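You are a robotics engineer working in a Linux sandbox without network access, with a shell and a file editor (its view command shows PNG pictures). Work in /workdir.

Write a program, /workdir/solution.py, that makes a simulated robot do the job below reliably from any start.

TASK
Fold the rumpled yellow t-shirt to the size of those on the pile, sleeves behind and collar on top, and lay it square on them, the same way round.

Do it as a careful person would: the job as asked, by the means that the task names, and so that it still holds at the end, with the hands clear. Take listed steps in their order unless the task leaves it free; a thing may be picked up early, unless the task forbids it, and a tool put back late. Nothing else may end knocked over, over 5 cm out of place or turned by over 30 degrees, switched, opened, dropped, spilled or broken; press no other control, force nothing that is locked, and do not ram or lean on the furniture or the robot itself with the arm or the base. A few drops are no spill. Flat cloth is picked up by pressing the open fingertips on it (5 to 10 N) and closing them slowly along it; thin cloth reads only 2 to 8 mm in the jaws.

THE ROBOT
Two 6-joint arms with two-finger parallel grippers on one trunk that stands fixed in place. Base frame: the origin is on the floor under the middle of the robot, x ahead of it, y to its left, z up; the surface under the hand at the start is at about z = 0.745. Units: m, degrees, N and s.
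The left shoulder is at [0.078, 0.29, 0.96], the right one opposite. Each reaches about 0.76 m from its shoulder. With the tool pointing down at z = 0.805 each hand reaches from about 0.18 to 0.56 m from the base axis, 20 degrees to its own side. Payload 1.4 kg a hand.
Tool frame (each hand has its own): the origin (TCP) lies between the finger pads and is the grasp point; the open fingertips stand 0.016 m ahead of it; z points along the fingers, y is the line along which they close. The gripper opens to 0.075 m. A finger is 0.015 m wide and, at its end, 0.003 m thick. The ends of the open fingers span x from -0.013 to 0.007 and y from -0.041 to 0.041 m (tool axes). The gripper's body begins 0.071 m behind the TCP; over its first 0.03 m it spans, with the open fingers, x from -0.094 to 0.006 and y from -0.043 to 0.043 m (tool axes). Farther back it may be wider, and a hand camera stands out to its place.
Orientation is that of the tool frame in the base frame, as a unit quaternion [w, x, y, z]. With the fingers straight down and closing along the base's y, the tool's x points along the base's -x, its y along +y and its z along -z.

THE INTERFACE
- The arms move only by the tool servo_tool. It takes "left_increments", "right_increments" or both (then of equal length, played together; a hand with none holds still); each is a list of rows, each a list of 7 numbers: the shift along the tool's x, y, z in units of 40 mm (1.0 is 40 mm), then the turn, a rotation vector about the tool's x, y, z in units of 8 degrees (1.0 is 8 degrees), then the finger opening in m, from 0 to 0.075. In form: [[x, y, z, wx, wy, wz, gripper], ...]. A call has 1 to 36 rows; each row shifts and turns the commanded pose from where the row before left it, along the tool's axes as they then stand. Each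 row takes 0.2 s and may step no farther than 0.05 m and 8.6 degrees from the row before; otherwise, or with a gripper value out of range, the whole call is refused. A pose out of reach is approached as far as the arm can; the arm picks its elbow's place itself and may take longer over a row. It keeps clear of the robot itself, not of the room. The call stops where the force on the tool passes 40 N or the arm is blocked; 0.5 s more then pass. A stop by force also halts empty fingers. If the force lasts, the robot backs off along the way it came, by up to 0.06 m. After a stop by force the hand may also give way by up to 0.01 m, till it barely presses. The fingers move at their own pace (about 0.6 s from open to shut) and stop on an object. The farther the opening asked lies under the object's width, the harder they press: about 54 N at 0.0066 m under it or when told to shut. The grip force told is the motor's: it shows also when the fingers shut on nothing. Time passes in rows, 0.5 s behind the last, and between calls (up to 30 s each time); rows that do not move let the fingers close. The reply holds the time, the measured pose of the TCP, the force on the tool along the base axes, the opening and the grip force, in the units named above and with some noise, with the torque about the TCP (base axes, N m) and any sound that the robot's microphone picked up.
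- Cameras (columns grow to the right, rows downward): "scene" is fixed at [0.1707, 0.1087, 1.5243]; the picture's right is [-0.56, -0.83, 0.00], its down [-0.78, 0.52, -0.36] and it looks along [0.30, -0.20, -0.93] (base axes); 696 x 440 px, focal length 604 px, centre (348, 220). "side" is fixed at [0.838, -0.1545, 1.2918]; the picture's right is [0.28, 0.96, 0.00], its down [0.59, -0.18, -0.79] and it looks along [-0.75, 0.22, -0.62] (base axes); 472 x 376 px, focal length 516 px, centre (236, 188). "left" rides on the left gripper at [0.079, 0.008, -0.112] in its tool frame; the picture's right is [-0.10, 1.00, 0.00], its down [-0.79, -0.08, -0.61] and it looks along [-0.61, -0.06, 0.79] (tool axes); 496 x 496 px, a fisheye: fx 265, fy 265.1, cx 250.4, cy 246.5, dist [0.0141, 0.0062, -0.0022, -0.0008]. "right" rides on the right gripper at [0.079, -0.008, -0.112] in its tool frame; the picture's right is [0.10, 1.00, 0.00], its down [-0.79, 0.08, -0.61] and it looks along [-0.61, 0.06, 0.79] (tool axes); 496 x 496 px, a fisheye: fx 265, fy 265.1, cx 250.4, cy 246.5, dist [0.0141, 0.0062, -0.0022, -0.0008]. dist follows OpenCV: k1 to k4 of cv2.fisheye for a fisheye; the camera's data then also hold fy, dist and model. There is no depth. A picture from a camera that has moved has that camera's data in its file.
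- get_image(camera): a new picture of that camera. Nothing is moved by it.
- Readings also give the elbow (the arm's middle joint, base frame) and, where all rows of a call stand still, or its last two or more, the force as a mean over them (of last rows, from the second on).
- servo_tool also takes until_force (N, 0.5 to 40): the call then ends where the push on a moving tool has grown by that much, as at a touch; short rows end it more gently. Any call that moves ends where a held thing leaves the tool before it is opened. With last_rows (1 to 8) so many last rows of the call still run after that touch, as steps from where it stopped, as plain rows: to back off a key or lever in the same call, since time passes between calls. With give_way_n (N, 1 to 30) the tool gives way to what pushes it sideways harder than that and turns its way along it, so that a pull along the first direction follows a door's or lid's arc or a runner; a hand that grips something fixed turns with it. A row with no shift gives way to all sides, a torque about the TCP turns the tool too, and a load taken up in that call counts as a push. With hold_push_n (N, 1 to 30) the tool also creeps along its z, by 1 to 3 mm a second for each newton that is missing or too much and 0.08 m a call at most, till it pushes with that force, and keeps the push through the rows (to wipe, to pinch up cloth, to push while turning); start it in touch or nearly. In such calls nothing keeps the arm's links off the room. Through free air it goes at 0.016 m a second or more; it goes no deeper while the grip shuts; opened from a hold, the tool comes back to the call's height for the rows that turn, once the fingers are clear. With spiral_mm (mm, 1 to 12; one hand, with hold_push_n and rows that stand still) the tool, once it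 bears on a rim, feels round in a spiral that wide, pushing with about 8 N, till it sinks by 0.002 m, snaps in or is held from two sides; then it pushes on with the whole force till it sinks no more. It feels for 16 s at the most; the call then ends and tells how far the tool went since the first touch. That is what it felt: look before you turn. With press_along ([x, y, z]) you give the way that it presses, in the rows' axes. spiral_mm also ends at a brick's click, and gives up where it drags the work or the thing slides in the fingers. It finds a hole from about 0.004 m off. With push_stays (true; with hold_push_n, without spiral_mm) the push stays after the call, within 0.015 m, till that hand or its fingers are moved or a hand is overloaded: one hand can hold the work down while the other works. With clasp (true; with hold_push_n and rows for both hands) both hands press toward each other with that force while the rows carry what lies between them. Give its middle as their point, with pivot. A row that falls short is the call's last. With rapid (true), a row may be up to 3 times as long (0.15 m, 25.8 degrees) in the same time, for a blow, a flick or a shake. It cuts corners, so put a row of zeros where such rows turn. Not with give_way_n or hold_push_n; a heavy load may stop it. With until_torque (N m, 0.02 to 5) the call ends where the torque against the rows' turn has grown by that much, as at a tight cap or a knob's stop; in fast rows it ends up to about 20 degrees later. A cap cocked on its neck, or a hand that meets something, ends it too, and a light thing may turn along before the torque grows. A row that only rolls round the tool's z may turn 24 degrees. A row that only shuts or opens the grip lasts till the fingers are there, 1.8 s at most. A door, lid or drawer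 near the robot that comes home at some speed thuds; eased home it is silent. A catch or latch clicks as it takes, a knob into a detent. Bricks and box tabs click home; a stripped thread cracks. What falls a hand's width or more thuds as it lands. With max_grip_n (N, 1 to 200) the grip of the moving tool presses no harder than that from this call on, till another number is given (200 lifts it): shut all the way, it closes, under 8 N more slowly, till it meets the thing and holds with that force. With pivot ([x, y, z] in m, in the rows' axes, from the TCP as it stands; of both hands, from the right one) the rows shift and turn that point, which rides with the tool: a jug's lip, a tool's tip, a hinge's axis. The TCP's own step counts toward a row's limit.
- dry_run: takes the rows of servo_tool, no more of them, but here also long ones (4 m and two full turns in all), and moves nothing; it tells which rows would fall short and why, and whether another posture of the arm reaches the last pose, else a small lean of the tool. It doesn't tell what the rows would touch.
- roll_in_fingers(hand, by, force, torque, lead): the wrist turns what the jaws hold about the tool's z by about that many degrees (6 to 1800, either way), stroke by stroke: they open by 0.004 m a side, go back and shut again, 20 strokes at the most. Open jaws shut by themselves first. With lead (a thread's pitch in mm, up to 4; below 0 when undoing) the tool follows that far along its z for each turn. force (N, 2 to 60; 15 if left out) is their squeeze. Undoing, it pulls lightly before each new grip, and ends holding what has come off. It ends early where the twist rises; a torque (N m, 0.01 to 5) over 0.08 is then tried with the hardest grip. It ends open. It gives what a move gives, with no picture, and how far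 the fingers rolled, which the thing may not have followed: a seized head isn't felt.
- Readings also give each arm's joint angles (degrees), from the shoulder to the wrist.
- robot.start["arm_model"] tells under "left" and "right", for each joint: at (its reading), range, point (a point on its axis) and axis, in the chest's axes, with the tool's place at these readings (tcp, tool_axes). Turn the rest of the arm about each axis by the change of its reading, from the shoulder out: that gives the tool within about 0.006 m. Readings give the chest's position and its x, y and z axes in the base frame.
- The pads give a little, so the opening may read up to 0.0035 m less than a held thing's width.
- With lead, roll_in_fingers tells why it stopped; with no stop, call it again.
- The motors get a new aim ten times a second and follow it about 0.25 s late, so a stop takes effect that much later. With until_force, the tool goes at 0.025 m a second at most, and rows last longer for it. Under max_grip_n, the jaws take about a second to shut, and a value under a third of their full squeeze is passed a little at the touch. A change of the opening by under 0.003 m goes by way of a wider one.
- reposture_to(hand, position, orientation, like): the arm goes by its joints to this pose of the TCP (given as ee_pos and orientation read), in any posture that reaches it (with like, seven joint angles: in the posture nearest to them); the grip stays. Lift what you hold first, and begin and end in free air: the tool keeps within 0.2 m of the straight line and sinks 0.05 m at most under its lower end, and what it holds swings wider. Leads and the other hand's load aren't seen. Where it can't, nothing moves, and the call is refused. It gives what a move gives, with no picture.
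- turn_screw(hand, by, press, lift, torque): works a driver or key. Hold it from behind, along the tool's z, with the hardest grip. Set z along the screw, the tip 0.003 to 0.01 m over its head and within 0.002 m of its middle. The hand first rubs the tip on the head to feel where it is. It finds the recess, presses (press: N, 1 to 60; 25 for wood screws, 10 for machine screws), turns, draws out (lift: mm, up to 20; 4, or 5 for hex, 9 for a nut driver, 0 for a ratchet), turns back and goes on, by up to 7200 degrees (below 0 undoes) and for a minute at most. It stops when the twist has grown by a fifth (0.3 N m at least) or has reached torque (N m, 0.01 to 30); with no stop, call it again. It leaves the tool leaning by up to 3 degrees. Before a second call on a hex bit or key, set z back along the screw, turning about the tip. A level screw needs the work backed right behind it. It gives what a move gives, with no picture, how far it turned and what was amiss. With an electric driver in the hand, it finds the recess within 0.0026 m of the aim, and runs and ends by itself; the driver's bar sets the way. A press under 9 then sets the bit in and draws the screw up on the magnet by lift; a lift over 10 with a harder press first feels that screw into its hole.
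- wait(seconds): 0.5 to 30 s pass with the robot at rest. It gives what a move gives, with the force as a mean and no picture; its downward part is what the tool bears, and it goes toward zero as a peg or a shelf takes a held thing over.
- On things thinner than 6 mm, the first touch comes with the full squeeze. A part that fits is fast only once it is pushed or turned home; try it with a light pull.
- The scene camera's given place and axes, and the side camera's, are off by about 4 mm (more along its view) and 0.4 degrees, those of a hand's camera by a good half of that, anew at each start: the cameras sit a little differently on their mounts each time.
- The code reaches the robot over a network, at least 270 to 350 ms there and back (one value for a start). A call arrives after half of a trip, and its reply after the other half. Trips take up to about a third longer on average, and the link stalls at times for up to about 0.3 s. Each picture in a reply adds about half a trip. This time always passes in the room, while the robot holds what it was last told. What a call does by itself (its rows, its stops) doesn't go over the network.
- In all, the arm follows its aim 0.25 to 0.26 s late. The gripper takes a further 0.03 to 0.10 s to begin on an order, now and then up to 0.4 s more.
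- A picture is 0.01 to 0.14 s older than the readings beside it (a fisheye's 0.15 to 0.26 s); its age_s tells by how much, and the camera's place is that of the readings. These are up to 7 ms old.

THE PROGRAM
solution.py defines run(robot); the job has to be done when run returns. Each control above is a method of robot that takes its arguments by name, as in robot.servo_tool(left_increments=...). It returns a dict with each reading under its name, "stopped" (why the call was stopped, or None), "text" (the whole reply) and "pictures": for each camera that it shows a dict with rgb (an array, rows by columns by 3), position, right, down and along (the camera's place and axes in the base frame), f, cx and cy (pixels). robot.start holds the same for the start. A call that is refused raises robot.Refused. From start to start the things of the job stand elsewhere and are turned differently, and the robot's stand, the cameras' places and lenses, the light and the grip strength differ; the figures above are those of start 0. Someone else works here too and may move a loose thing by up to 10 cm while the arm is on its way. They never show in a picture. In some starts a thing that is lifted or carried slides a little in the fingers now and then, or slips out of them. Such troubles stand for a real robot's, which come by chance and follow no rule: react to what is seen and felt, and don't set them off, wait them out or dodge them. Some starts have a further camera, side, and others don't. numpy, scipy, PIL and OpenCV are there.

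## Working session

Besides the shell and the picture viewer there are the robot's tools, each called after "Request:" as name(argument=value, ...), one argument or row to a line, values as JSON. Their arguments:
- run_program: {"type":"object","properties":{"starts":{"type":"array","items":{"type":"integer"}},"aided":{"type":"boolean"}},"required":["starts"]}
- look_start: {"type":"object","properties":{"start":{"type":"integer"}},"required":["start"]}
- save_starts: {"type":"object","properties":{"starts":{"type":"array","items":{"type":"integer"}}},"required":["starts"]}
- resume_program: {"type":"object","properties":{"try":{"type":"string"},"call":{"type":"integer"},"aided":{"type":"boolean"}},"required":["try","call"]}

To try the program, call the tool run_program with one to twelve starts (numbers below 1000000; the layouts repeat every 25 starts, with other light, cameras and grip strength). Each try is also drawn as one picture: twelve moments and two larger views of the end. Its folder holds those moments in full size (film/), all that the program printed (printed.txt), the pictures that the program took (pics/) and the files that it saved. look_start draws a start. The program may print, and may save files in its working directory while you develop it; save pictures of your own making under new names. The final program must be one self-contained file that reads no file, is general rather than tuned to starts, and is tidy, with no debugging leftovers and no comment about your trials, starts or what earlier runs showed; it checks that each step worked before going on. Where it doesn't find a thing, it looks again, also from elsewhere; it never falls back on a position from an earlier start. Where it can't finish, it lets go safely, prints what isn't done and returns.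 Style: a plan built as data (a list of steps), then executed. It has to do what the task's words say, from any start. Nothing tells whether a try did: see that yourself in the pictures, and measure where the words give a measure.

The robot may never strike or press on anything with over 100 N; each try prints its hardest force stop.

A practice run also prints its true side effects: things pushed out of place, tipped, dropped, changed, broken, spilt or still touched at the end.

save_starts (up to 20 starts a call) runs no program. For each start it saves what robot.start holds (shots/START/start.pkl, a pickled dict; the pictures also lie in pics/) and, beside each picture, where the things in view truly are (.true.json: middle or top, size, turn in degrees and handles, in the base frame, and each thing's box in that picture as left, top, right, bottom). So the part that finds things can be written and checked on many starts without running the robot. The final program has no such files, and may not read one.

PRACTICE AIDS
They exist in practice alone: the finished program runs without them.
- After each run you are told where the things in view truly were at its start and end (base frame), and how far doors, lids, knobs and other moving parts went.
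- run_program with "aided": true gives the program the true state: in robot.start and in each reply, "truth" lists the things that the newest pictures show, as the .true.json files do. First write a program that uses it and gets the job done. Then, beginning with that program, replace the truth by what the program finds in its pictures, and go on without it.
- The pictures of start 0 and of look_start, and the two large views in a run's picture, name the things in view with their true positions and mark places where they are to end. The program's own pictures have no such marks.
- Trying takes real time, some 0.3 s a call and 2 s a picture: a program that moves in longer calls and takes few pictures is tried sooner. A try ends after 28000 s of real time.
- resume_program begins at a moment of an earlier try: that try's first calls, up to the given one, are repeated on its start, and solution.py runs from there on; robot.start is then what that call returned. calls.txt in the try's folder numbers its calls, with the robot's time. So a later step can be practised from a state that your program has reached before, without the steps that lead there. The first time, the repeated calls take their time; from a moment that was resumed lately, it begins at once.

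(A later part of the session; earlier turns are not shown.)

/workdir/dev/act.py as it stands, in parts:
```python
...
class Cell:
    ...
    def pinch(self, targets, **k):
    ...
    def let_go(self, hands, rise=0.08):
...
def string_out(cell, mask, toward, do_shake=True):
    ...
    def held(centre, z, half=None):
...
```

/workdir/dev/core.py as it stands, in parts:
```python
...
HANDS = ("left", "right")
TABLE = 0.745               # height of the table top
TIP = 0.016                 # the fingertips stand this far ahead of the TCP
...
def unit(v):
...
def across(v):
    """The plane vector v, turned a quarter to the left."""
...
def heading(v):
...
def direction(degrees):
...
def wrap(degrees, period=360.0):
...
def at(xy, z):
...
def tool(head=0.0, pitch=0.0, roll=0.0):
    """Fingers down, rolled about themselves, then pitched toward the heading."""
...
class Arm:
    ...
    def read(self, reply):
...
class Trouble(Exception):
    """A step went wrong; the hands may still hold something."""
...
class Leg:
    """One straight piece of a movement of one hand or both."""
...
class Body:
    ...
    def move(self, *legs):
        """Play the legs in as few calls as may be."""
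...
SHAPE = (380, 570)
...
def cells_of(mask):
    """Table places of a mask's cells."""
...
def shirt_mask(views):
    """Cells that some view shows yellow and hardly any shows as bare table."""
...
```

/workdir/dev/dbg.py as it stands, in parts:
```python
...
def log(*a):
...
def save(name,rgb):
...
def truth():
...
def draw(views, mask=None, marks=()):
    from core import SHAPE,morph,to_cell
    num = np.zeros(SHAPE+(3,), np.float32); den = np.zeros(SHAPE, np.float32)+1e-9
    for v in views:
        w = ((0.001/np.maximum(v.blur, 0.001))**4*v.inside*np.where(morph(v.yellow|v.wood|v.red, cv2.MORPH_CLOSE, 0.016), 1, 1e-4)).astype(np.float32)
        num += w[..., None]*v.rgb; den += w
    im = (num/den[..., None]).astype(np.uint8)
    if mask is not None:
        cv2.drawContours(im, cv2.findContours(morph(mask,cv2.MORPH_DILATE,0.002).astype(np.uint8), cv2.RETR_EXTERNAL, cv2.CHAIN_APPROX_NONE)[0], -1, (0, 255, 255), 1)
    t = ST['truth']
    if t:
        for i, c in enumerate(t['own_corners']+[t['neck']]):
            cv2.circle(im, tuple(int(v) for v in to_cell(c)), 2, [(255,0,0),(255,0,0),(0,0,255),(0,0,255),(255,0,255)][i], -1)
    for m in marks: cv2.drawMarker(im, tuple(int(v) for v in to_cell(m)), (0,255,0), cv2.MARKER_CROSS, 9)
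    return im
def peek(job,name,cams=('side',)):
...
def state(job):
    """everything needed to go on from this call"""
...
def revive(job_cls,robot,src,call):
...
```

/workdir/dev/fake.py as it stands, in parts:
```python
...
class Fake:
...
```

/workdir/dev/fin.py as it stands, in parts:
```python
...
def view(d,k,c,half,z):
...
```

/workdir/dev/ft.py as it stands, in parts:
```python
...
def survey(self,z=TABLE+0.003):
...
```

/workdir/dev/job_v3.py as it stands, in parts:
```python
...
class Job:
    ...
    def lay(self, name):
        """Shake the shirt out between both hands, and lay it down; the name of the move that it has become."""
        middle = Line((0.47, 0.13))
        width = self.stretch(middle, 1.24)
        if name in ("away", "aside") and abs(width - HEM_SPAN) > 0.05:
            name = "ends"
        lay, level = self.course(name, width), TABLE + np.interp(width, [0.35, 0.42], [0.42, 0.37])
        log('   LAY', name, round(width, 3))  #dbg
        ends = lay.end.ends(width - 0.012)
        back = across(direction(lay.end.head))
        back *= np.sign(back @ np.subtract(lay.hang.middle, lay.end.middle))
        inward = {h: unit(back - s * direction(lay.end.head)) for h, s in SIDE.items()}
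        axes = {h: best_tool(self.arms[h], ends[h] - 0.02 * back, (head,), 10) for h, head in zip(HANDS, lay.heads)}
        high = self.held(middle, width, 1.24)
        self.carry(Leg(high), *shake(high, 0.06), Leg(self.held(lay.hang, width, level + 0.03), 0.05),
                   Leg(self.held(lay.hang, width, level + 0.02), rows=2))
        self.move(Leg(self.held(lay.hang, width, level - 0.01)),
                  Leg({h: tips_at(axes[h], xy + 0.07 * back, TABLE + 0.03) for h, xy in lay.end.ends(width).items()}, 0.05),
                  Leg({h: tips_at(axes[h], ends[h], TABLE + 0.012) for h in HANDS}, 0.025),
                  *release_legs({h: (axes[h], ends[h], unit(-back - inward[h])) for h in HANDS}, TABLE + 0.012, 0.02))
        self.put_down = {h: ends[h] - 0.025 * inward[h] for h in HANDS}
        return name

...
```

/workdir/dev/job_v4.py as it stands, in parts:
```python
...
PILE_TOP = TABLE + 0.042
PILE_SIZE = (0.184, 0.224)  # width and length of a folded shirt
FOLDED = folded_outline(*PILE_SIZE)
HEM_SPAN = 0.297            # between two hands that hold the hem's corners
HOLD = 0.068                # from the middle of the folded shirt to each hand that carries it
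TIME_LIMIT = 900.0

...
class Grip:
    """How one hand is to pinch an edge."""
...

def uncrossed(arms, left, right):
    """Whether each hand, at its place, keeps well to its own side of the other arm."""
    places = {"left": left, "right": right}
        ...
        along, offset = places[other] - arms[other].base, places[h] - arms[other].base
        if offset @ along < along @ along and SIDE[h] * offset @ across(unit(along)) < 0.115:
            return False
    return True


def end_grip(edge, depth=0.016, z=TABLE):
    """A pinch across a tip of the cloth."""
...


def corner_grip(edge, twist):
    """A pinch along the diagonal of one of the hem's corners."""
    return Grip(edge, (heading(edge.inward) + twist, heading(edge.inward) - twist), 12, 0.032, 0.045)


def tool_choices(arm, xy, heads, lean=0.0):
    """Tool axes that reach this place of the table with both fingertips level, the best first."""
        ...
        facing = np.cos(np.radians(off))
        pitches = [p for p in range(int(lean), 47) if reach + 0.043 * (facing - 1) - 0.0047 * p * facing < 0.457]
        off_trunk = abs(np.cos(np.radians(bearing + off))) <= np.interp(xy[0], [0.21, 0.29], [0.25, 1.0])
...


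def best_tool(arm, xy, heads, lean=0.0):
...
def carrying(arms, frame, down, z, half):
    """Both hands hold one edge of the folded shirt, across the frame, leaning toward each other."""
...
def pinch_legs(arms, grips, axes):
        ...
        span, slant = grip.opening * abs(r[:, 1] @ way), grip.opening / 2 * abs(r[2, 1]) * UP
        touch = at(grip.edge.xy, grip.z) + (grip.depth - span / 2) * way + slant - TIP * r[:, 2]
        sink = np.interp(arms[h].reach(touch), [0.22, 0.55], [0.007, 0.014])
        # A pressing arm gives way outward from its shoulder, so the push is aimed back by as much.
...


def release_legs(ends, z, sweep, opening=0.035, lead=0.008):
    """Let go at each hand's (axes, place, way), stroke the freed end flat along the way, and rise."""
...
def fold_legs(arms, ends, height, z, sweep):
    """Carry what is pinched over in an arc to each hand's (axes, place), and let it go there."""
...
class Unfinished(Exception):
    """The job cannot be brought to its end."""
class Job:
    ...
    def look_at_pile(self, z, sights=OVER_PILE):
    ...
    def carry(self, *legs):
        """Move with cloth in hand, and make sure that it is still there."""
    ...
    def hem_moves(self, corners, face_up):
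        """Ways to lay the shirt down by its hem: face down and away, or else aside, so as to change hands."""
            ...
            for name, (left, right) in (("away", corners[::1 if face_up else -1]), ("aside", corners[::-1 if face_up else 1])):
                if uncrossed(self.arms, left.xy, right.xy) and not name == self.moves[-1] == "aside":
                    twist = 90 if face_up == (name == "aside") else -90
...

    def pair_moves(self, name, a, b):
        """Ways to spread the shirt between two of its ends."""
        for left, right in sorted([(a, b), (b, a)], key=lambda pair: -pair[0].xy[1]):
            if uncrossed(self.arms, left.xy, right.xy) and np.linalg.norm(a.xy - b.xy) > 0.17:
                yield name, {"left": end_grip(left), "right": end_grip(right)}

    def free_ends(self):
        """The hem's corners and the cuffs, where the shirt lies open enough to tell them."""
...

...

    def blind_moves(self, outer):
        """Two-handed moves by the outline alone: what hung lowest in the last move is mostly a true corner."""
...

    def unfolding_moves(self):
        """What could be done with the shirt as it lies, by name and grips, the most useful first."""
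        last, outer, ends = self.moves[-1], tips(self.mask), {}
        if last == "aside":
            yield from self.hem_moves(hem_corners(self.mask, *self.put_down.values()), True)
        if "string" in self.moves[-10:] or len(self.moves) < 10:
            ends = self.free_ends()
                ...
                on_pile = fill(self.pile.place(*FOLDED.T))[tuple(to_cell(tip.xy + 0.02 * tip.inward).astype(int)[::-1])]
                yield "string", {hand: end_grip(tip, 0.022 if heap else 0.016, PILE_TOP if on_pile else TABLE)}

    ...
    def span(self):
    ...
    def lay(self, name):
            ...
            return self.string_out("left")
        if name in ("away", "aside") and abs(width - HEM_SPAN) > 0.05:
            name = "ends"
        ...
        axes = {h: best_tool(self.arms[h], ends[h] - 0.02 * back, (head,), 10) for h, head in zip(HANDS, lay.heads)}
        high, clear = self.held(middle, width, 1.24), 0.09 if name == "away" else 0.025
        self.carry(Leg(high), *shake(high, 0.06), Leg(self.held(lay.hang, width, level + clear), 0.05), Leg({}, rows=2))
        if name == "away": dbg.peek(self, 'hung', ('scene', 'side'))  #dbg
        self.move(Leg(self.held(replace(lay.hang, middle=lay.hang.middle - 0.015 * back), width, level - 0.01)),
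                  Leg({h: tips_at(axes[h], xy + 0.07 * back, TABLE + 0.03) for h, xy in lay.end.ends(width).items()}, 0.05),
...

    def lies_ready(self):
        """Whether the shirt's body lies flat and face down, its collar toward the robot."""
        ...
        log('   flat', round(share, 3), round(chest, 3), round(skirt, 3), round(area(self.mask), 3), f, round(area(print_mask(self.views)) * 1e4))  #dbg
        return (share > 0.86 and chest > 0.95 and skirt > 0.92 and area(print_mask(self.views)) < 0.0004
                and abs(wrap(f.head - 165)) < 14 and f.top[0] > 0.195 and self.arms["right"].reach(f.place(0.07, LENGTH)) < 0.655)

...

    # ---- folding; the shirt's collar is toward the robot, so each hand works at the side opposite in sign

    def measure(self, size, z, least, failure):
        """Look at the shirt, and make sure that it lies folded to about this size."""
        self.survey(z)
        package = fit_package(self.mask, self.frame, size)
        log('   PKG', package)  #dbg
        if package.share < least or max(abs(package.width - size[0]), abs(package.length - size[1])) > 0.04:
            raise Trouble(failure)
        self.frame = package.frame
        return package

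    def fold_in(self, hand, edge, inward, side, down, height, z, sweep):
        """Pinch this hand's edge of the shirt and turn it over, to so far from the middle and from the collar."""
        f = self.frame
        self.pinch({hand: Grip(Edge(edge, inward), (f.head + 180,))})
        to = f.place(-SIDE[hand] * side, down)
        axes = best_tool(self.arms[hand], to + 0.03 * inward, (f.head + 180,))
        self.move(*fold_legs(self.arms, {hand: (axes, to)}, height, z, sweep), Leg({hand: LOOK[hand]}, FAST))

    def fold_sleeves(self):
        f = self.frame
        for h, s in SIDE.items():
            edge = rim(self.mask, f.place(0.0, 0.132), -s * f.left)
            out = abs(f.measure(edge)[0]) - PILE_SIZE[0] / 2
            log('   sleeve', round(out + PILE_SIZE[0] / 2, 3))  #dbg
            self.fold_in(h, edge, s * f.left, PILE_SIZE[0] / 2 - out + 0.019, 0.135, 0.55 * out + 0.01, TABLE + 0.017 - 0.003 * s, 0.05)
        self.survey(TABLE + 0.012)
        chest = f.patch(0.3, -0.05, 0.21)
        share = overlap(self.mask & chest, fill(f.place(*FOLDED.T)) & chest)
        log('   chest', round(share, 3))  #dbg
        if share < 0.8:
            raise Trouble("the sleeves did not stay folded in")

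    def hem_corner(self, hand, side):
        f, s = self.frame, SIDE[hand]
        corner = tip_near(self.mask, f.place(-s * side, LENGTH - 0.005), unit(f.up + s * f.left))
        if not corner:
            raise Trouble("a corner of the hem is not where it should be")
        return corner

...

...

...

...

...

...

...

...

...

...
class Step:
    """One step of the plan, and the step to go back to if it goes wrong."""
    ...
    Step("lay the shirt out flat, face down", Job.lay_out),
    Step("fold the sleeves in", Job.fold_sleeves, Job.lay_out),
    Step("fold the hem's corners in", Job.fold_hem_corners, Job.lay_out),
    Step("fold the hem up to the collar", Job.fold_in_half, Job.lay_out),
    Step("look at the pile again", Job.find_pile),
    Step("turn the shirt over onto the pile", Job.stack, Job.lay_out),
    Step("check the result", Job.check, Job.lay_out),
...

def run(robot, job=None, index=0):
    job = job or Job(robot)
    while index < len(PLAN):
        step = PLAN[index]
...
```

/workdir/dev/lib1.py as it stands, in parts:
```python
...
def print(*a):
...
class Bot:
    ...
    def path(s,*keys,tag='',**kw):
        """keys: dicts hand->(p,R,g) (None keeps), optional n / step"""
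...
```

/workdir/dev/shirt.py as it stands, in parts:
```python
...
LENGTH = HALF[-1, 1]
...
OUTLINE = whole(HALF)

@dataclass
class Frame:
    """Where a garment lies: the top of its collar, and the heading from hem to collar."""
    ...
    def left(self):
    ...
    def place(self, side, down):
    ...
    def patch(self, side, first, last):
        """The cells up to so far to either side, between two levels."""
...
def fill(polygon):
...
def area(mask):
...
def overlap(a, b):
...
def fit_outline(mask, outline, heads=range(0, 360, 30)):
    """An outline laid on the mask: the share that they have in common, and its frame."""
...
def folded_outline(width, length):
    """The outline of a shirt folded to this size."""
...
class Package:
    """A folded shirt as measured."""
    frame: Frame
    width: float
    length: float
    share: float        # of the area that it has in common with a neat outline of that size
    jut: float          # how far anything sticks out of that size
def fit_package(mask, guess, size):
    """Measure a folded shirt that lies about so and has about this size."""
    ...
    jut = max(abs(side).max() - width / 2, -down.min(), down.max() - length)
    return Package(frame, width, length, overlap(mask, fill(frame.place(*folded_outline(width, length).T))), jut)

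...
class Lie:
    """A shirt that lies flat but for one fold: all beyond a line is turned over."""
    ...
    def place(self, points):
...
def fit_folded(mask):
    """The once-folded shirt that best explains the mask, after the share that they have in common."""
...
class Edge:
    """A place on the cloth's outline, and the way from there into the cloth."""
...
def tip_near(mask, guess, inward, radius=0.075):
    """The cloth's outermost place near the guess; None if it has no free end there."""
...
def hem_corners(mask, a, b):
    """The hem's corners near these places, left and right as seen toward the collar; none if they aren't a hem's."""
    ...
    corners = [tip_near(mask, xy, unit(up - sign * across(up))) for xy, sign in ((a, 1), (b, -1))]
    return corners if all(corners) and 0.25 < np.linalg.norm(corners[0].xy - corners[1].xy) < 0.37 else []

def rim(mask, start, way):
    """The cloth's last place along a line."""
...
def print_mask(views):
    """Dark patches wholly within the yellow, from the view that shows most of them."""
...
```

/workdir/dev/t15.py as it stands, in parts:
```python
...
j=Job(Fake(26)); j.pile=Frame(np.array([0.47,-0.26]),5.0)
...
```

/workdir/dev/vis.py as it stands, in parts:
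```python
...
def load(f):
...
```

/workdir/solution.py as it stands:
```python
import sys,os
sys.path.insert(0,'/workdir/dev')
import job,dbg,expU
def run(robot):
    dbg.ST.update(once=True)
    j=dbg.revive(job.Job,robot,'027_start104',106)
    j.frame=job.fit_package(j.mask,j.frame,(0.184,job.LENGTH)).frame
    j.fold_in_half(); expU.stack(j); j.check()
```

View /workdir/pics/v.jpg

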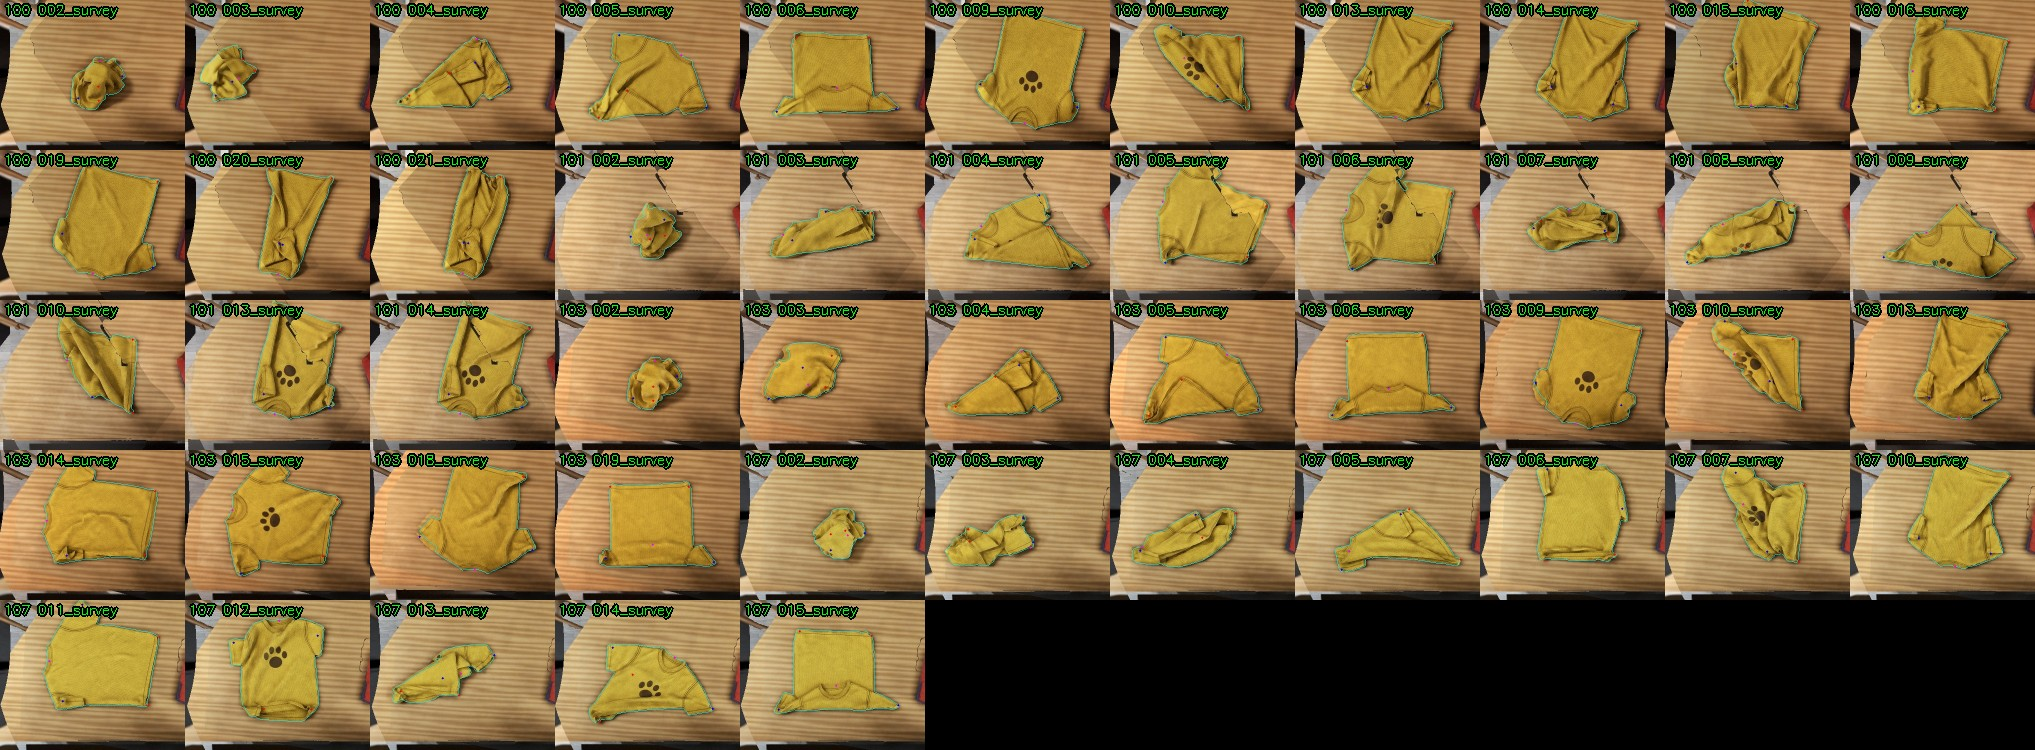

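```bash
cd /workdir/dev; python3 - <<'EOF'
s=open('job.py').read()
def rep(a,b,n=1):
    global s
    assert s.count(a)>=1,a
    s=s.replace(a,b) if n==0 else s.replace(a,b,n)
rep("""HOLD = 0.068                # from the middle of the folded shirt to each hand that carries it
""","")
rep('''def uncrossed(arms, left, right):''','''def uncrossed(arms, left, right, gap):''')
rep("@ across(unit(along)) < 0.115:","@ across(unit(along)) < gap:")
rep("def end_grip(edge, depth=0.016, z=TABLE):","def end_grip(edge, depth=0.03, z=TABLE):")
rep("(heading(edge.inward) + twist, heading(edge.inward) - twist), 12","(heading(edge.inward) + twist, heading(edge.inward) - twist / 2), 12")
rep("reach + 0.043 * (facing - 1) - 0.0047 * p * facing < 0.457]","reach + 0.025 * (facing - 1) - 0.0047 * p * facing < 0.457]")
rep("""        touch = at(grip.edge.xy, grip.z) + (grip.depth - span / 2) * way + slant - TIP * r[:, 2]
""","""        touch = at(grip.edge.xy, grip.z) + (grip.depth - 0.275 * grip.opening - 0.225 * span) * way + slant - TIP * r[:, 2]
""")
rep("if uncrossed(self.arms, left.xy, right.xy) and not name","if uncrossed(self.arms, left.xy, right.xy, 0.115) and not name")
rep("if uncrossed(self.arms, left.xy, right.xy) and np.linalg","if uncrossed(self.arms, left.xy, right.xy, 0.16) and np.linalg")
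rep("end_grip(tip, 0.022 if heap else 0.016,","end_grip(tip, 0.036 if heap else 0.03,")
a=s.index("    def free_ends(self):"); b=s.index("    def blind_moves")
s=s[:a]+'''    def face_up(self):
        return area(print_mask(self.views)) > 0.0004

    def free_ends(self):
        """The hem's corners and the cuffs, where the shirt lies open enough to tell them."""
        if area(self.mask) < 0.074:
            return {}
        flat, frame = fit_outline(self.mask, OUTLINE)
        share, lie = max((flat + 0.03, Lie(frame, 0.0, 1.0)), fit_folded(self.mask), key=lambda fit: fit[0])
        ends = free_ends(self.mask, lie) if share > 0.86 else {}
        if flat > 0.84 and abs(wrap(lie.frame.head - frame.head)) < 20:
            ends = {**free_ends(self.mask, Lie(frame, 0.0, 1.0)), **ends}
        log('   fit', round(share, 2), round(area(self.mask), 3), round(lie.frame.head), round(lie.way), round(lie.offset, 2), {k: e.xy.round(3).tolist() for k, e in ends.items()}, round(area(print_mask(self.views)) * 1e4))  #dbg
        return ends

    def known_moves(self, ends):
        """The moves that the ends which could be told apart allow."""
        if ("hem", 1) in ends and ("hem", -1) in ends:
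            yield from self.hem_moves(hem_corners(self.mask, ends["hem", 1].xy, ends["hem", -1].xy), self.face_up())
        if ("cuff", 1) in ends and ("cuff", -1) in ends:
            yield from self.pair_moves("cuffs", ends["cuff", 1], ends["cuff", -1])
        sides = [(ends["hem", sign], ends["cuff", sign]) for sign in (1, -1) if ("hem", sign) in ends and ("cuff", sign) in ends]
        # Laid down by the right hand, the hem comes to lie where both hands can take it.
        for hand in HANDS[::-1]:
            for hem, cuff in sides:
                yield from (move for move in self.pair_moves("side", hem, cuff) if move[1][hand].edge is hem)

'''+s[b:]
rep('''        if last == "aside":
            yield from self.hem_moves(hem_corners(self.mask, *self.put_down.values()), True)
''','''        if last == "aside" or last == "away" and area(self.mask) > 0.1 and self.moves[-3:] != ["away"] * 3:
            yield from self.hem_moves(hem_corners(self.mask, *self.put_down.values()), last == "aside" or self.face_up())
''')
rep('if "string" in self.moves[-10:] or len(self.moves) < 10:','if "string" in self.moves[-12:] or len(self.moves) < 12:')
rep('and abs(width - HEM_SPAN) > 0.05:','and width > HEM_SPAN + 0.05:')
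rep('''        high, clear = self.held(middle, width, 1.24), 0.09 if name == "away" else 0.025
''','''        high = self.held(middle, width, 1.24)
''')
rep("level + clear), 0.05)","level + 0.03), 0.05)")
rep('''        if name == "away": dbg.peek(self, 'hung', ('scene', 'side'))  #dbg
''','')
rep("and area(print_mask(self.views)) < 0.0004\n","and not self.face_up()\n")
a=s.index("    # ---- folding;"); b=s.index("@dataclass\nclass Step")
s=s[:a]+'''    # ---- folding; the shirt's collar is toward the robot, so each hand works at the side opposite in sign

    def fold_side(self, hand, down, line, z, sweep):
        """Pinch this hand's edge of the shirt so far from the collar, and turn it over about a line so far from the middle."""
        f, s = self.frame, SIDE[hand]
        edge = rim(self.mask, f.place(0.0, down), -s * f.left)
        out = abs(f.measure(edge)[0]) - line
        log('   side', hand, round(down, 3), round(out + line, 3))  #dbg
        if out > 0.015:
            self.pinch({hand: Grip(Edge(edge, s * f.left), (f.head + 180,))})
            to = f.place(-s * (line - out + 0.019), down + 0.003)
            axes = best_tool(self.arms[hand], to + 0.03 * s * f.left, (f.head + 180,))
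            self.move(*fold_legs(self.arms, {hand: (axes, to)}, 0.55 * out + 0.01, z, sweep), Leg({hand: LOOK[hand]}, FAST))

    def fold_hem_corners(self):
        for h in HANDS:
            self.fold_side(h, LENGTH - 0.045, 0.080, TABLE + 0.012, 0.022)
        self.survey(TABLE + 0.006)

    def fold_sleeves(self):
        f = self.frame
        for h, s in SIDE.items():
            self.fold_side(h, 0.145, 0.090, TABLE + 0.017 - 0.003 * s, 0.05)
        self.survey(TABLE + 0.012)
        chest = f.patch(0.3, -0.05, 0.21)
        share = overlap(self.mask & chest, fill(f.place(*FOLDED.T)) & chest)
        log('   chest', round(share, 3))  #dbg
        if share < 0.78:
            raise Trouble("the sleeves did not stay folded in")

    def bulges(self):
        """For each hand whose side of the shirt stands out too far: how far from the collar it does so most."""
        side, down = self.frame.measure(cells_of(self.mask))
        side, down = side[down < LENGTH - 0.03], down[down < LENGTH - 0.03]
        excess = {h: -s * side - np.interp(down, [0.2, 0.3], [0.114, 0.104]) for h, s in SIDE.items()}
        return {h: float(np.median(down[e > e.max() - 0.003])) for h, e in excess.items() if e.max() > 0}

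    def tuck_in(self):
        for _ in range(2):
            bulges = self.bulges()
            log('   bulges', bulges)  #dbg
            for h, down in bulges.items():
                self.fold_side(h, min(down, LENGTH - 0.045), 0.082, TABLE + 0.02, 0.025)
            if bulges:
                self.survey(TABLE + 0.012)
        self.measure((PILE_SIZE[0], LENGTH), 0.85, "the sides did not stay folded in")

    def measure(self, size, least, failure):
        """Make sure that the shirt lies folded to about this size."""
        self.package = fit_package(self.mask, self.frame, size)
        log('   PKG', self.package)  #dbg
        if self.package.share < least or np.abs(np.subtract(self.package.size, size)).max() > 0.035:
            raise Trouble(failure)
        self.frame = self.package.frame

    def fold_in_half(self):
        f, (width, length), grips = self.frame, self.package.size, {}
        for h, s in SIDE.items():
            corner = tip_near(self.mask, f.place(-s * (width / 2 - 0.01), length - 0.005), unit(f.up + s * f.left))
            if not corner:
                raise Trouble("a corner of the hem is not where it should be")
            grips[h] = Grip(corner, (f.head + 180 - s * 45,), 25, 0.036, 0.048)
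        self.pinch(grips)
        half = self.span() / 2 + 0.002
        log('   half', half)  #dbg
        ends = {h: (tool(f.head + 180 - s * 100, 32), f.place(-s * half, 0.074)) for h, s in SIDE.items()}
        self.move(*fold_legs(self.arms, ends, 0.125, TABLE + 0.024, 0.028))
        self.survey(TABLE + 0.018)
        self.measure(PILE_SIZE, 0.86, "the shirt did not stay folded in half")

    # ---- stacking

    def stack(self):
        """Lift the folded shirt by its fold, and lay it on the pile the other way up, collar first."""
        f, (width, length) = self.frame, self.package.size
        folds = {h: Edge(rim(self.mask, f.place(-s * (width / 2 - 0.03), 0.1), -f.up), f.up) for h, s in SIDE.items()}
        self.pinch({h: Grip(folds[h], (f.head + 180 - s * 90,), 24, 0.04, 0.06, 4) for h, s in SIDE.items()})
        half, turned = self.span() / 2 + 0.003, Frame(f.place(0.0, length), wrap(f.head + 180))

        def over(frame, down, z):
            return carrying(self.arms, frame, down, z, half)

        self.carry(Leg(over(turned, 0.05, 0.85)), Leg(over(turned, 0.13, 0.96)), Leg(over(turned, 0.13, 1.06)))
        dbg.peek(self, 'hang', ('side', 'right'))  #dbg
        g, last = self.pile, 0.092 + length / 2
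        self.carry(Leg(over(g, 0.0, 1.06)), Leg(over(g, -0.025, PILE_TOP + 0.235), 0.02), Leg({}, rows=2))
        end = over(g, last, PILE_TOP + 0.02)
        self.carry(Leg(over(g, 0.015, PILE_TOP + 0.2), 0.02), Leg(over(g, last - 0.03, PILE_TOP + 0.052), 0.025), Leg(end, 0.02))
        try:
            self.move(*release_legs({h: (end[h].r, g.place(s * half, last), -g.up) for h, s in SIDE.items()},
                                    PILE_TOP + 0.022, 0.015, 0.04, 0.012))
        except Trouble:
            self.let_go()

    def flaws(self):
        """What is amiss with the shirt as it lies on the pile."""
        self.views = self.look_at_pile(PILE_TOP + 0.014)
        self.mask = shirt_mask(self.views)
        save('end', dbg.draw(self.views, self.mask, self.pile.place(*FOLDED.T))); dbg.truth()  #dbg
        if area(self.mask) < 0.01:
            return ["it is not on the pile"]
        shirt = fit_package(self.mask, self.pile, PILE_SIZE)
        corners = [frame.place(*(BOX * size).T) for frame, size in ((shirt.frame, shirt.size), (self.pile, PILE_SIZE))]
        off = np.abs(np.subtract(self.pile.measure(corners[0]), self.pile.measure(corners[1]))).max()
        red = area(np.all([view.red for view in self.views], 0))
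        log('END', shirt, 'off', round(off, 3), 'print', round(area(print_mask(self.views)) * 1e4), 'red', round(red * 1e4), self.pile)  #dbg
        tests = {"it is not square": shirt.share < 0.89,
                 "it is not of the pile's size": np.abs(np.subtract(shirt.size, PILE_SIZE)).max() > 0.028,
                 "something sticks out": shirt.jut > 0.018,
                 "it is off the pile's edges": off > 0.028 or red > 0.007,
                 "its front does not show": area(print_mask(self.views)) < 0.0015}
        return [flaw for flaw, found in tests.items() if found]

    def take_off(self):
        """Take the shirt off the pile by its middle, without pressing down to the shirt beneath."""
        middle = Edge(cells_of(self.mask).mean(0), self.pile.up)
        self.pinch({"right": Grip(middle, (90.0, 0.0), 10, 0.025, 0.05, z=PILE_TOP + 0.018)})
        self.moves.append(self.string_out("right"))

    def check(self):
        flaws = self.flaws()
        if flaws and (self.body.time > TIME_LIMIT or ST.get('once')):
            raise Unfinished("the shirt is not neat: " + ", ".join(flaws))
        if flaws:
            if area(self.mask & fill(self.pile.place(*FOLDED.T))) > 0.01:
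                self.take_off()
            raise Trouble(", ".join(flaws))
        self.move(Leg(PARK, FAST))


'''+s[b:]
rep('''    Step("fold the sleeves in", Job.fold_sleeves, Job.lay_out),
    Step("fold the hem's corners in", Job.fold_hem_corners, Job.lay_out),
''','''    Step("fold the hem's corners in", Job.fold_hem_corners, Job.lay_out),
    Step("fold the sleeves in", Job.fold_sleeves, Job.lay_out),
    Step("tuck in what stands out", Job.tuck_in, Job.lay_out),
''')
rep("PILE_SIZE = (0.184, 0.224)","PILE_SIZE = (0.186, 0.226)")
rep("FOLDED = folded_outline(*PILE_SIZE)\n","FOLDED = folded_outline(*PILE_SIZE)\nBOX = np.array([(-0.5, 0.0), (0.5, 0.0), (0.5, 1.0), (-0.5, 1.0)])\n")
open('job.py','w').write(s)
s=open('shirt.py').read()
rep("""    width: float
    length: float
    share""","""    size: tuple         # width and length
    share""")
rep("return Package(frame, width, length, overlap","return Package(frame, (width, length), overlap")
rep("if all(corners) and 0.25 <","if all(corners) and 0.21 <")
open('shirt.py','w').write(s)
EOF
cat t15.py; cat > t18.py <<'EOF'
"""first feasible move at saved states"""
import sys,glob,re
from fake import *
import dbg
from job import *
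dbg.ST['verbose']=False
for d in sys.argv[1:]:
    for fn in sorted(glob.glob(f'/workdir/runs/{d}/j*.pkl')):
        k=int(fn[-7:-4]); j=dbg.revive(Job,None,d,k)
        if j.moves[-1]=='folded': break
        if j.lies_ready(): print(d,k,'READY'); continue
        for name,grips in j.unfolding_moves():
            ax={h:next(tool_choices(j.arms[h],g.edge.xy+g.depth/2*g.edge.inward,g.heads,g.lean),None) for h,g in grips.items()}
            if all(r is not None for r in ax.values()):
                print(d,k,j.moves[-1],'->',name,{h[0]:(g.edge.xy.round(2).tolist(),round(heading(g.edge.inward)),round(heading(ax[h][:,1])-90)) for h,g in grips.items()}); break
EOF
python3 t18.py 027_start100 027_start101 & python3 t18.py 027_start103 027_start107 > /tmp/b.txt; wait; cat /tmp/b.txt
```

```text
from bk import *
from fake import Fake
import job
ST['verbose']=False
F=pickle.load(open('fits.pkl','rb'))
j=Job(Fake(26)); j.pile=Frame(np.array([0.47,-0.26]),5.0)
ims=[]
def fe():
    if k not in F or area(j.mask)<0.074 or F[k][0]<=0.86: return {}
    return free_ends(j.mask,F[k][1])
j.free_ends=fe
for k,b in B.items():
    if not b['moves'] or b['moves'][-1] in('dropped','fold'): continue
    if b['moves'][-1]=='string' and area(b['mask'])<0.074: continue
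    j.mask=b['mask']; j.views=None; job.print_mask=lambda v:np.ones(int(b['print']/CELL**2))
    last=b['moves'][-1]; j.moves=[None,'string',{'diagonal':'ends','toward':'ends'}.get(last,last)]
    j.put_down={'left':np.array([0.32,0.42])} if last=='string' else {'left':np.array([0.29,0.36]),'right':np.array([0.29,-0.1])}
    if last=='aside': j.put_down={'left':np.array([0.56,0.0]),'right':np.array([0.28,-0.05])}
    for name,grips in j.unfolding_moves():
        if all(next(tool_choices(j.arms[h],g.edge.xy+g.depth/2*g.edge.inward,g.heads,g.lean),None) is not None for h,g in grips.items()): break
    ims.append(pic(k,[(g.edge.xy,(0,255,0),h[0]) for h,g in grips.items()],name))
sheet(ims,7,0.76)
027_start100 22 None -> string {'l': ([0.32, 0.25], -61, -61)}
027_start100 31 string -> string {'l': ([0.54, 0.34], 159, -23)}
027_start100 40 string -> ends {'l': ([0.32, 0.43], -90, 88), 'r': ([0.39, -0.01], 93, -266)}
027_start100 51 ends -> cuffs {'l': ([0.58, 0.31], -113, 67), 'r': ([0.29, -0.06], 60, 58)}
027_start100 62 cuffs -> away {'l': ([0.59, 0.32], -136, -47), 'r': ([0.58, 0.03], 134, 42)}
027_start100 75 away -> aside {'l': ([0.68, 0.2], -149, -54), 'r': ([0.61, -0.09], 121, 30)}
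027_start100 86 aside -> away {'l': ([0.28, -0.02], 47, -44), 'r': ([0.57, 0.02], 137, 85)}
027_start100 98 away -> away {'l': ([0.7, 0.19], -149, -43), 'r': ([0.63, -0.09], 121, 30)}
027_start100 116 away -> away {'l': ([0.7, 0.19], -149, -43), 'r': ([0.63, -0.09], 121, 30)}
027_start100 127 apex -> aside {'l': ([0.3, 0.26], -47, -125), 'r': ([0.29, 0.01], 43, -226)}
027_start100 137 side -> away {'l': ([0.56, -0.09], 124, -77), 'r': ([0.28, -0.04], 34, -54)}
027_start100 150 READY
027_start101 22 None -> string {'l': ([0.5, 0.18], -154, 27)}
027_start101 35 string -> ends {'l': ([0.32, 0.42], -72, -70), 'r': ([0.47, 0.01], 131, -37)}
027_start101 53 ends -> side {'l': ([0.54, 0.06], 127, -54), 'r': ([0.27, -0.11], 96, -264)}
027_start101 64 side -> aside {'l': ([0.27, 0.01], 23, -68), 'r': ([0.5, -0.09], 113, 67)}
027_start101 75 apex -> away {'l': ([0.26, -0.02], 31, -59), 'r': ([0.56, -0.09], 121, 76)}
027_start101 88 dropped -> string {'l': ([0.41, 0.34], -118, 60)}
027_start101 97 string -> ends {'l': ([0.28, 0.46], -64, -64), 'r': ([0.5, 0.02], 121, -30)}
027_start101 108 ends -> aside {'l': ([0.5, 0.11], -178, -88), 'r': ([0.29, -0.12], 92, 8)}
027_start101 123 aside -> away {'l': ([0.27, 0.01], 47, -43), 'r': ([0.57, 0.0], 137, 88)}
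027_start101 135 away -> aside {'l': ([0.71, 0.19], -149, -39), 'r': ([0.62, -0.08], 121, 31)}
027_start101 157 dropped -> side {'l': ([0.61, -0.1], 118, -39), 'r': ([0.31, -0.09], 87, 86)}
027_start103 22 None -> string {'l': ([0.32, 0.25], -60, -62)}
027_start103 31 string -> string {'l': ([0.52, 0.14], 129, -50)}
027_start103 40 string -> ends {'l': ([0.3, 0.45], -102, 77), 'r': ([0.31, 0.01], 55, 55)}
027_start103 50 ends -> cuffs {'l': ([0.57, 0.33], -110, 70), 'r': ([0.28, -0.06], 38, 39)}
027_start103 60 cuffs -> away {'l': ([0.57, 0.33], -132, -42), 'r': ([0.59, 0.03], 138, 49)}
027_start103 73 away -> aside {'l': ([0.68, 0.2], -149, -54), 'r': ([0.61, -0.1], 121, 33)}
027_start103 84 aside -> away {'l': ([0.28, -0.0], 47, -44), 'r': ([0.56, 0.01], 137, 85)}
027_start103 97 away -> away {'l': ([0.69, 0.18], -149, -48), 'r': ([0.63, -0.08], 121, 30)}
027_start103 112 side -> away {'l': ([0.56, -0.08], 126, -81), 'r': ([0.28, -0.04], 36, -55)}
027_start103 122 apex -> away {'l': ([0.27, -0.01], 30, -62), 'r': ([0.52, -0.08], 120, 75)}
027_start103 135 away -> away {'l': ([0.69, 0.19], -149, -51), 'r': ([0.62, -0.08], 121, 30)}
027_start103 145 cuffs -> away {'l': ([0.58, 0.32], -133, -43), 'r': ([0.59, 0.01], 137, 48)}
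027_start107 22 None -> string {'l': ([0.47, 0.09], 133, -46)}
027_start107 31 string -> string {'l': ([0.37, 0.11], 106, -74)}
027_start107 40 string -> ends {'l': ([0.29, 0.45], -71, -70), 'r': ([0.48, 0.04], 127, -27)}
027_start107 51 ends -> apex {'l': ([0.48, 0.09], 175, -7), 'r': ([0.26, -0.11], 49, 48)}
027_start107 62 apex -> aside {'l': ([0.29, 0.3], -46, -115), 'r': ([0.29, -0.0], 44, -224)}
027_start107 73 aside -> away {'l': ([0.27, 0.01], 47, -43), 'r': ([0.59, -0.01], 137, 82)}
027_start107 85 away -> away {'l': ([0.7, 0.18], -149, -44), 'r': ([0.62, -0.1], 121, 29)}
027_start107 106 side -> away {'l': ([0.58, -0.09], 127, -73), 'r': ([0.3, -0.04], 37, -53)}
027_start107 117 ends -> string {'l': ([0.26, 0.28], -44, -43)}
027_start107 126 string -> ends {'l': ([0.33, 0.45], -57, -58), 'r': ([0.5, 0.05], 96, -265)}
027_start107 138 ends -> cuffs {'l': ([0.53, 0.33], -106, 74), 'r': ([0.29, -0.09], 101, -258)}
027_start107 149 cuffs -> away {'l': ([0.6, 0.31], -138, -48), 'r': ([0.58, 0.02], 132, 41)}
```

```bash
cd /workdir/dev; python3 - <<'EOF'
s=open('job.py').read()
s=s.replace('''        if flaws and (self.body.time > TIME_LIMIT or ST.get('once')):
''','''        if flaws and ST.get('once'): raise Unfinished(str(flaws))  #dbg
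        if flaws and self.body.time > TIME_LIMIT:
''')
s=s.replace('''def run(robot, job=None, index=0):
    job = job or Job(robot)
''','''def run(robot):
    job, index = Job(robot), 0
    job, index = ST.get('resume', (job, index))  #dbg
''').replace("    job, index = Job(robot), 0\n    job, index = ST.get('resume', (job, index))  #dbg\n","    job, index = Job(robot), 0  #dbg: job, index = ST.get('resume') or (Job(robot), 0)\n")
s=s.replace("    job, index = Job(robot), 0  #dbg: job, index = ST.get('resume') or (Job(robot), 0)\n","    job, index = ST.get('resume') or (Job(robot), 0)  #clean: job, index = Job(robot), 0\n")
open('job.py','w').write(s)
EOF
cat > build.py <<'EOF'
"""build.py clean | debug [python lines to append]"""
import sys,re,os
os.chdir('/workdir/dev')
mode=sys.argv[1]; out=[]
HEAD=open('head.txt').read() if os.path.exists('head.txt') else ''
for name in ('core','shirt','job'):
    for line in open(name+'.py').read().split('\n'):
        if re.match(r'from (core|shirt) import \*',line): continue
        if mode=='clean':
            if line.endswith('#dbg'): continue
            m=re.match(r'( *).*#clean: (.*)',line)
            if m: line=m.group(1)+m.group(2)
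        out.append(line)
    out.append('')
text=re.sub(r'\n{4,}','\n\n\n','\n'.join(out)).rstrip()+'\n'
if mode=='debug':
    src=open('dbg.py').read().replace('from core import SHAPE,morph,to_cell','SHAPE,morph,to_cell=(G[k] for k in ("SHAPE","morph","to_cell"))')
    text=f"import sys,types\ndbg=sys.modules['dbg']=types.ModuleType('dbg'); dbg.G=globals(); exec({src!r},dbg.__dict__)\n"+text+'\n'.join(sys.argv[2:])+'\n'
else:
    text=HEAD+text
    assert not re.search(r'dbg|ST\[|ST\.|\blog\(\'',text)
compile(text,'solution.py','exec')
open('/workdir/solution.py','w').write(text); print(mode,len(text.split('\n')),'lines')
EOF
cat > ft.py <<'EOF'
"""kinematic run-through of the folding and stacking on ideal masks, for all known piles"""
import sys,json,glob
from fake import *
import dbg,job
from job import *
dbg.ST['verbose']=False
dbg.peek=lambda *a:None
for st in range(12):
    f=Fake(st); j=Job(f)
    t=[x for x in json.load(open(sorted(glob.glob(f'/workdir/shots/{st}/pics/*scene*.true.json'))[0])) if 'red' in x['name']] if 0 else None
    pile=[(0.33,-0.27,-16),(0.43,-0.29,17),(0.33,-0.29,17),(0.43,-0.27,-16),(0.45,-0.31,-20),(0.32,-0.25,20)][st%6]
    j.pile=Frame(np.array(pile[:2])+0.113*direction(pile[2]),pile[2])
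    j.frame=[Frame(np.array([0.223,0.145]),168.),Frame(np.array([0.255,0.14]),164.)][st//6]
    j.move(Leg(LOOK,FAST))
    def survey(z=0): j.move(Leg(LOOK,FAST))
    j.survey=survey
    try:
        j.mask=fill(j.frame.place(*OUTLINE.T)); j.fold_hem_corners()
        try: j.fold_sleeves()
        except Trouble as e: assert 'sleeves' in str(e),e
        j.mask=fill(j.frame.place(*folded_outline(0.176,LENGTH).T)); j.tuck_in()
        def survey(z=0): j.move(Leg(LOOK,FAST)); j.mask=fill(j.frame.place(*folded_outline(0.186,0.22).T))
        j.survey=survey
        j.fold_in_half(); j.stack(); print(st,pile,'ok',j.body.time,repr(f.state['text']))
    except Trouble as e: print(st,pile,'TROUBLE',e,f.state['text'])
EOF
python3 ft.py; python3 build.py clean; python3 build.py debug "ST['once']=True" "TIME_LIMIT=330"; cd ..; python3 -c "import solution"
```

```text
0 (0.33, -0.27, -16) ok 79.2 ''
1 (0.43, -0.29, 17) ok 79.2 ''
2 (0.33, -0.29, 17) ok 78.8 ''
3 (0.43, -0.27, -16) ok 79.4 ''
  fast joint left [  0.  20. -34.   8.  -2.   6.]
4 (0.45, -0.31, -20) ok 79.6 ''
5 (0.32, -0.25, 20) ok 79.2 ''
6 (0.33, -0.27, -16) ok 78.8 ''
7 (0.43, -0.29, 17) ok 78.8 ''
8 (0.33, -0.29, 17) ok 78.8 ''
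9 (0.43, -0.27, -16) ok 79.0 ''
  fast joint left [  0.  20. -34.   7.  -2.   6.]
10 (0.45, -0.31, -20) ok 79.0 ''
11 (0.32, -0.25, 20) ok 78.8 ''
clean 1396 lines
debug 1432 lines
```

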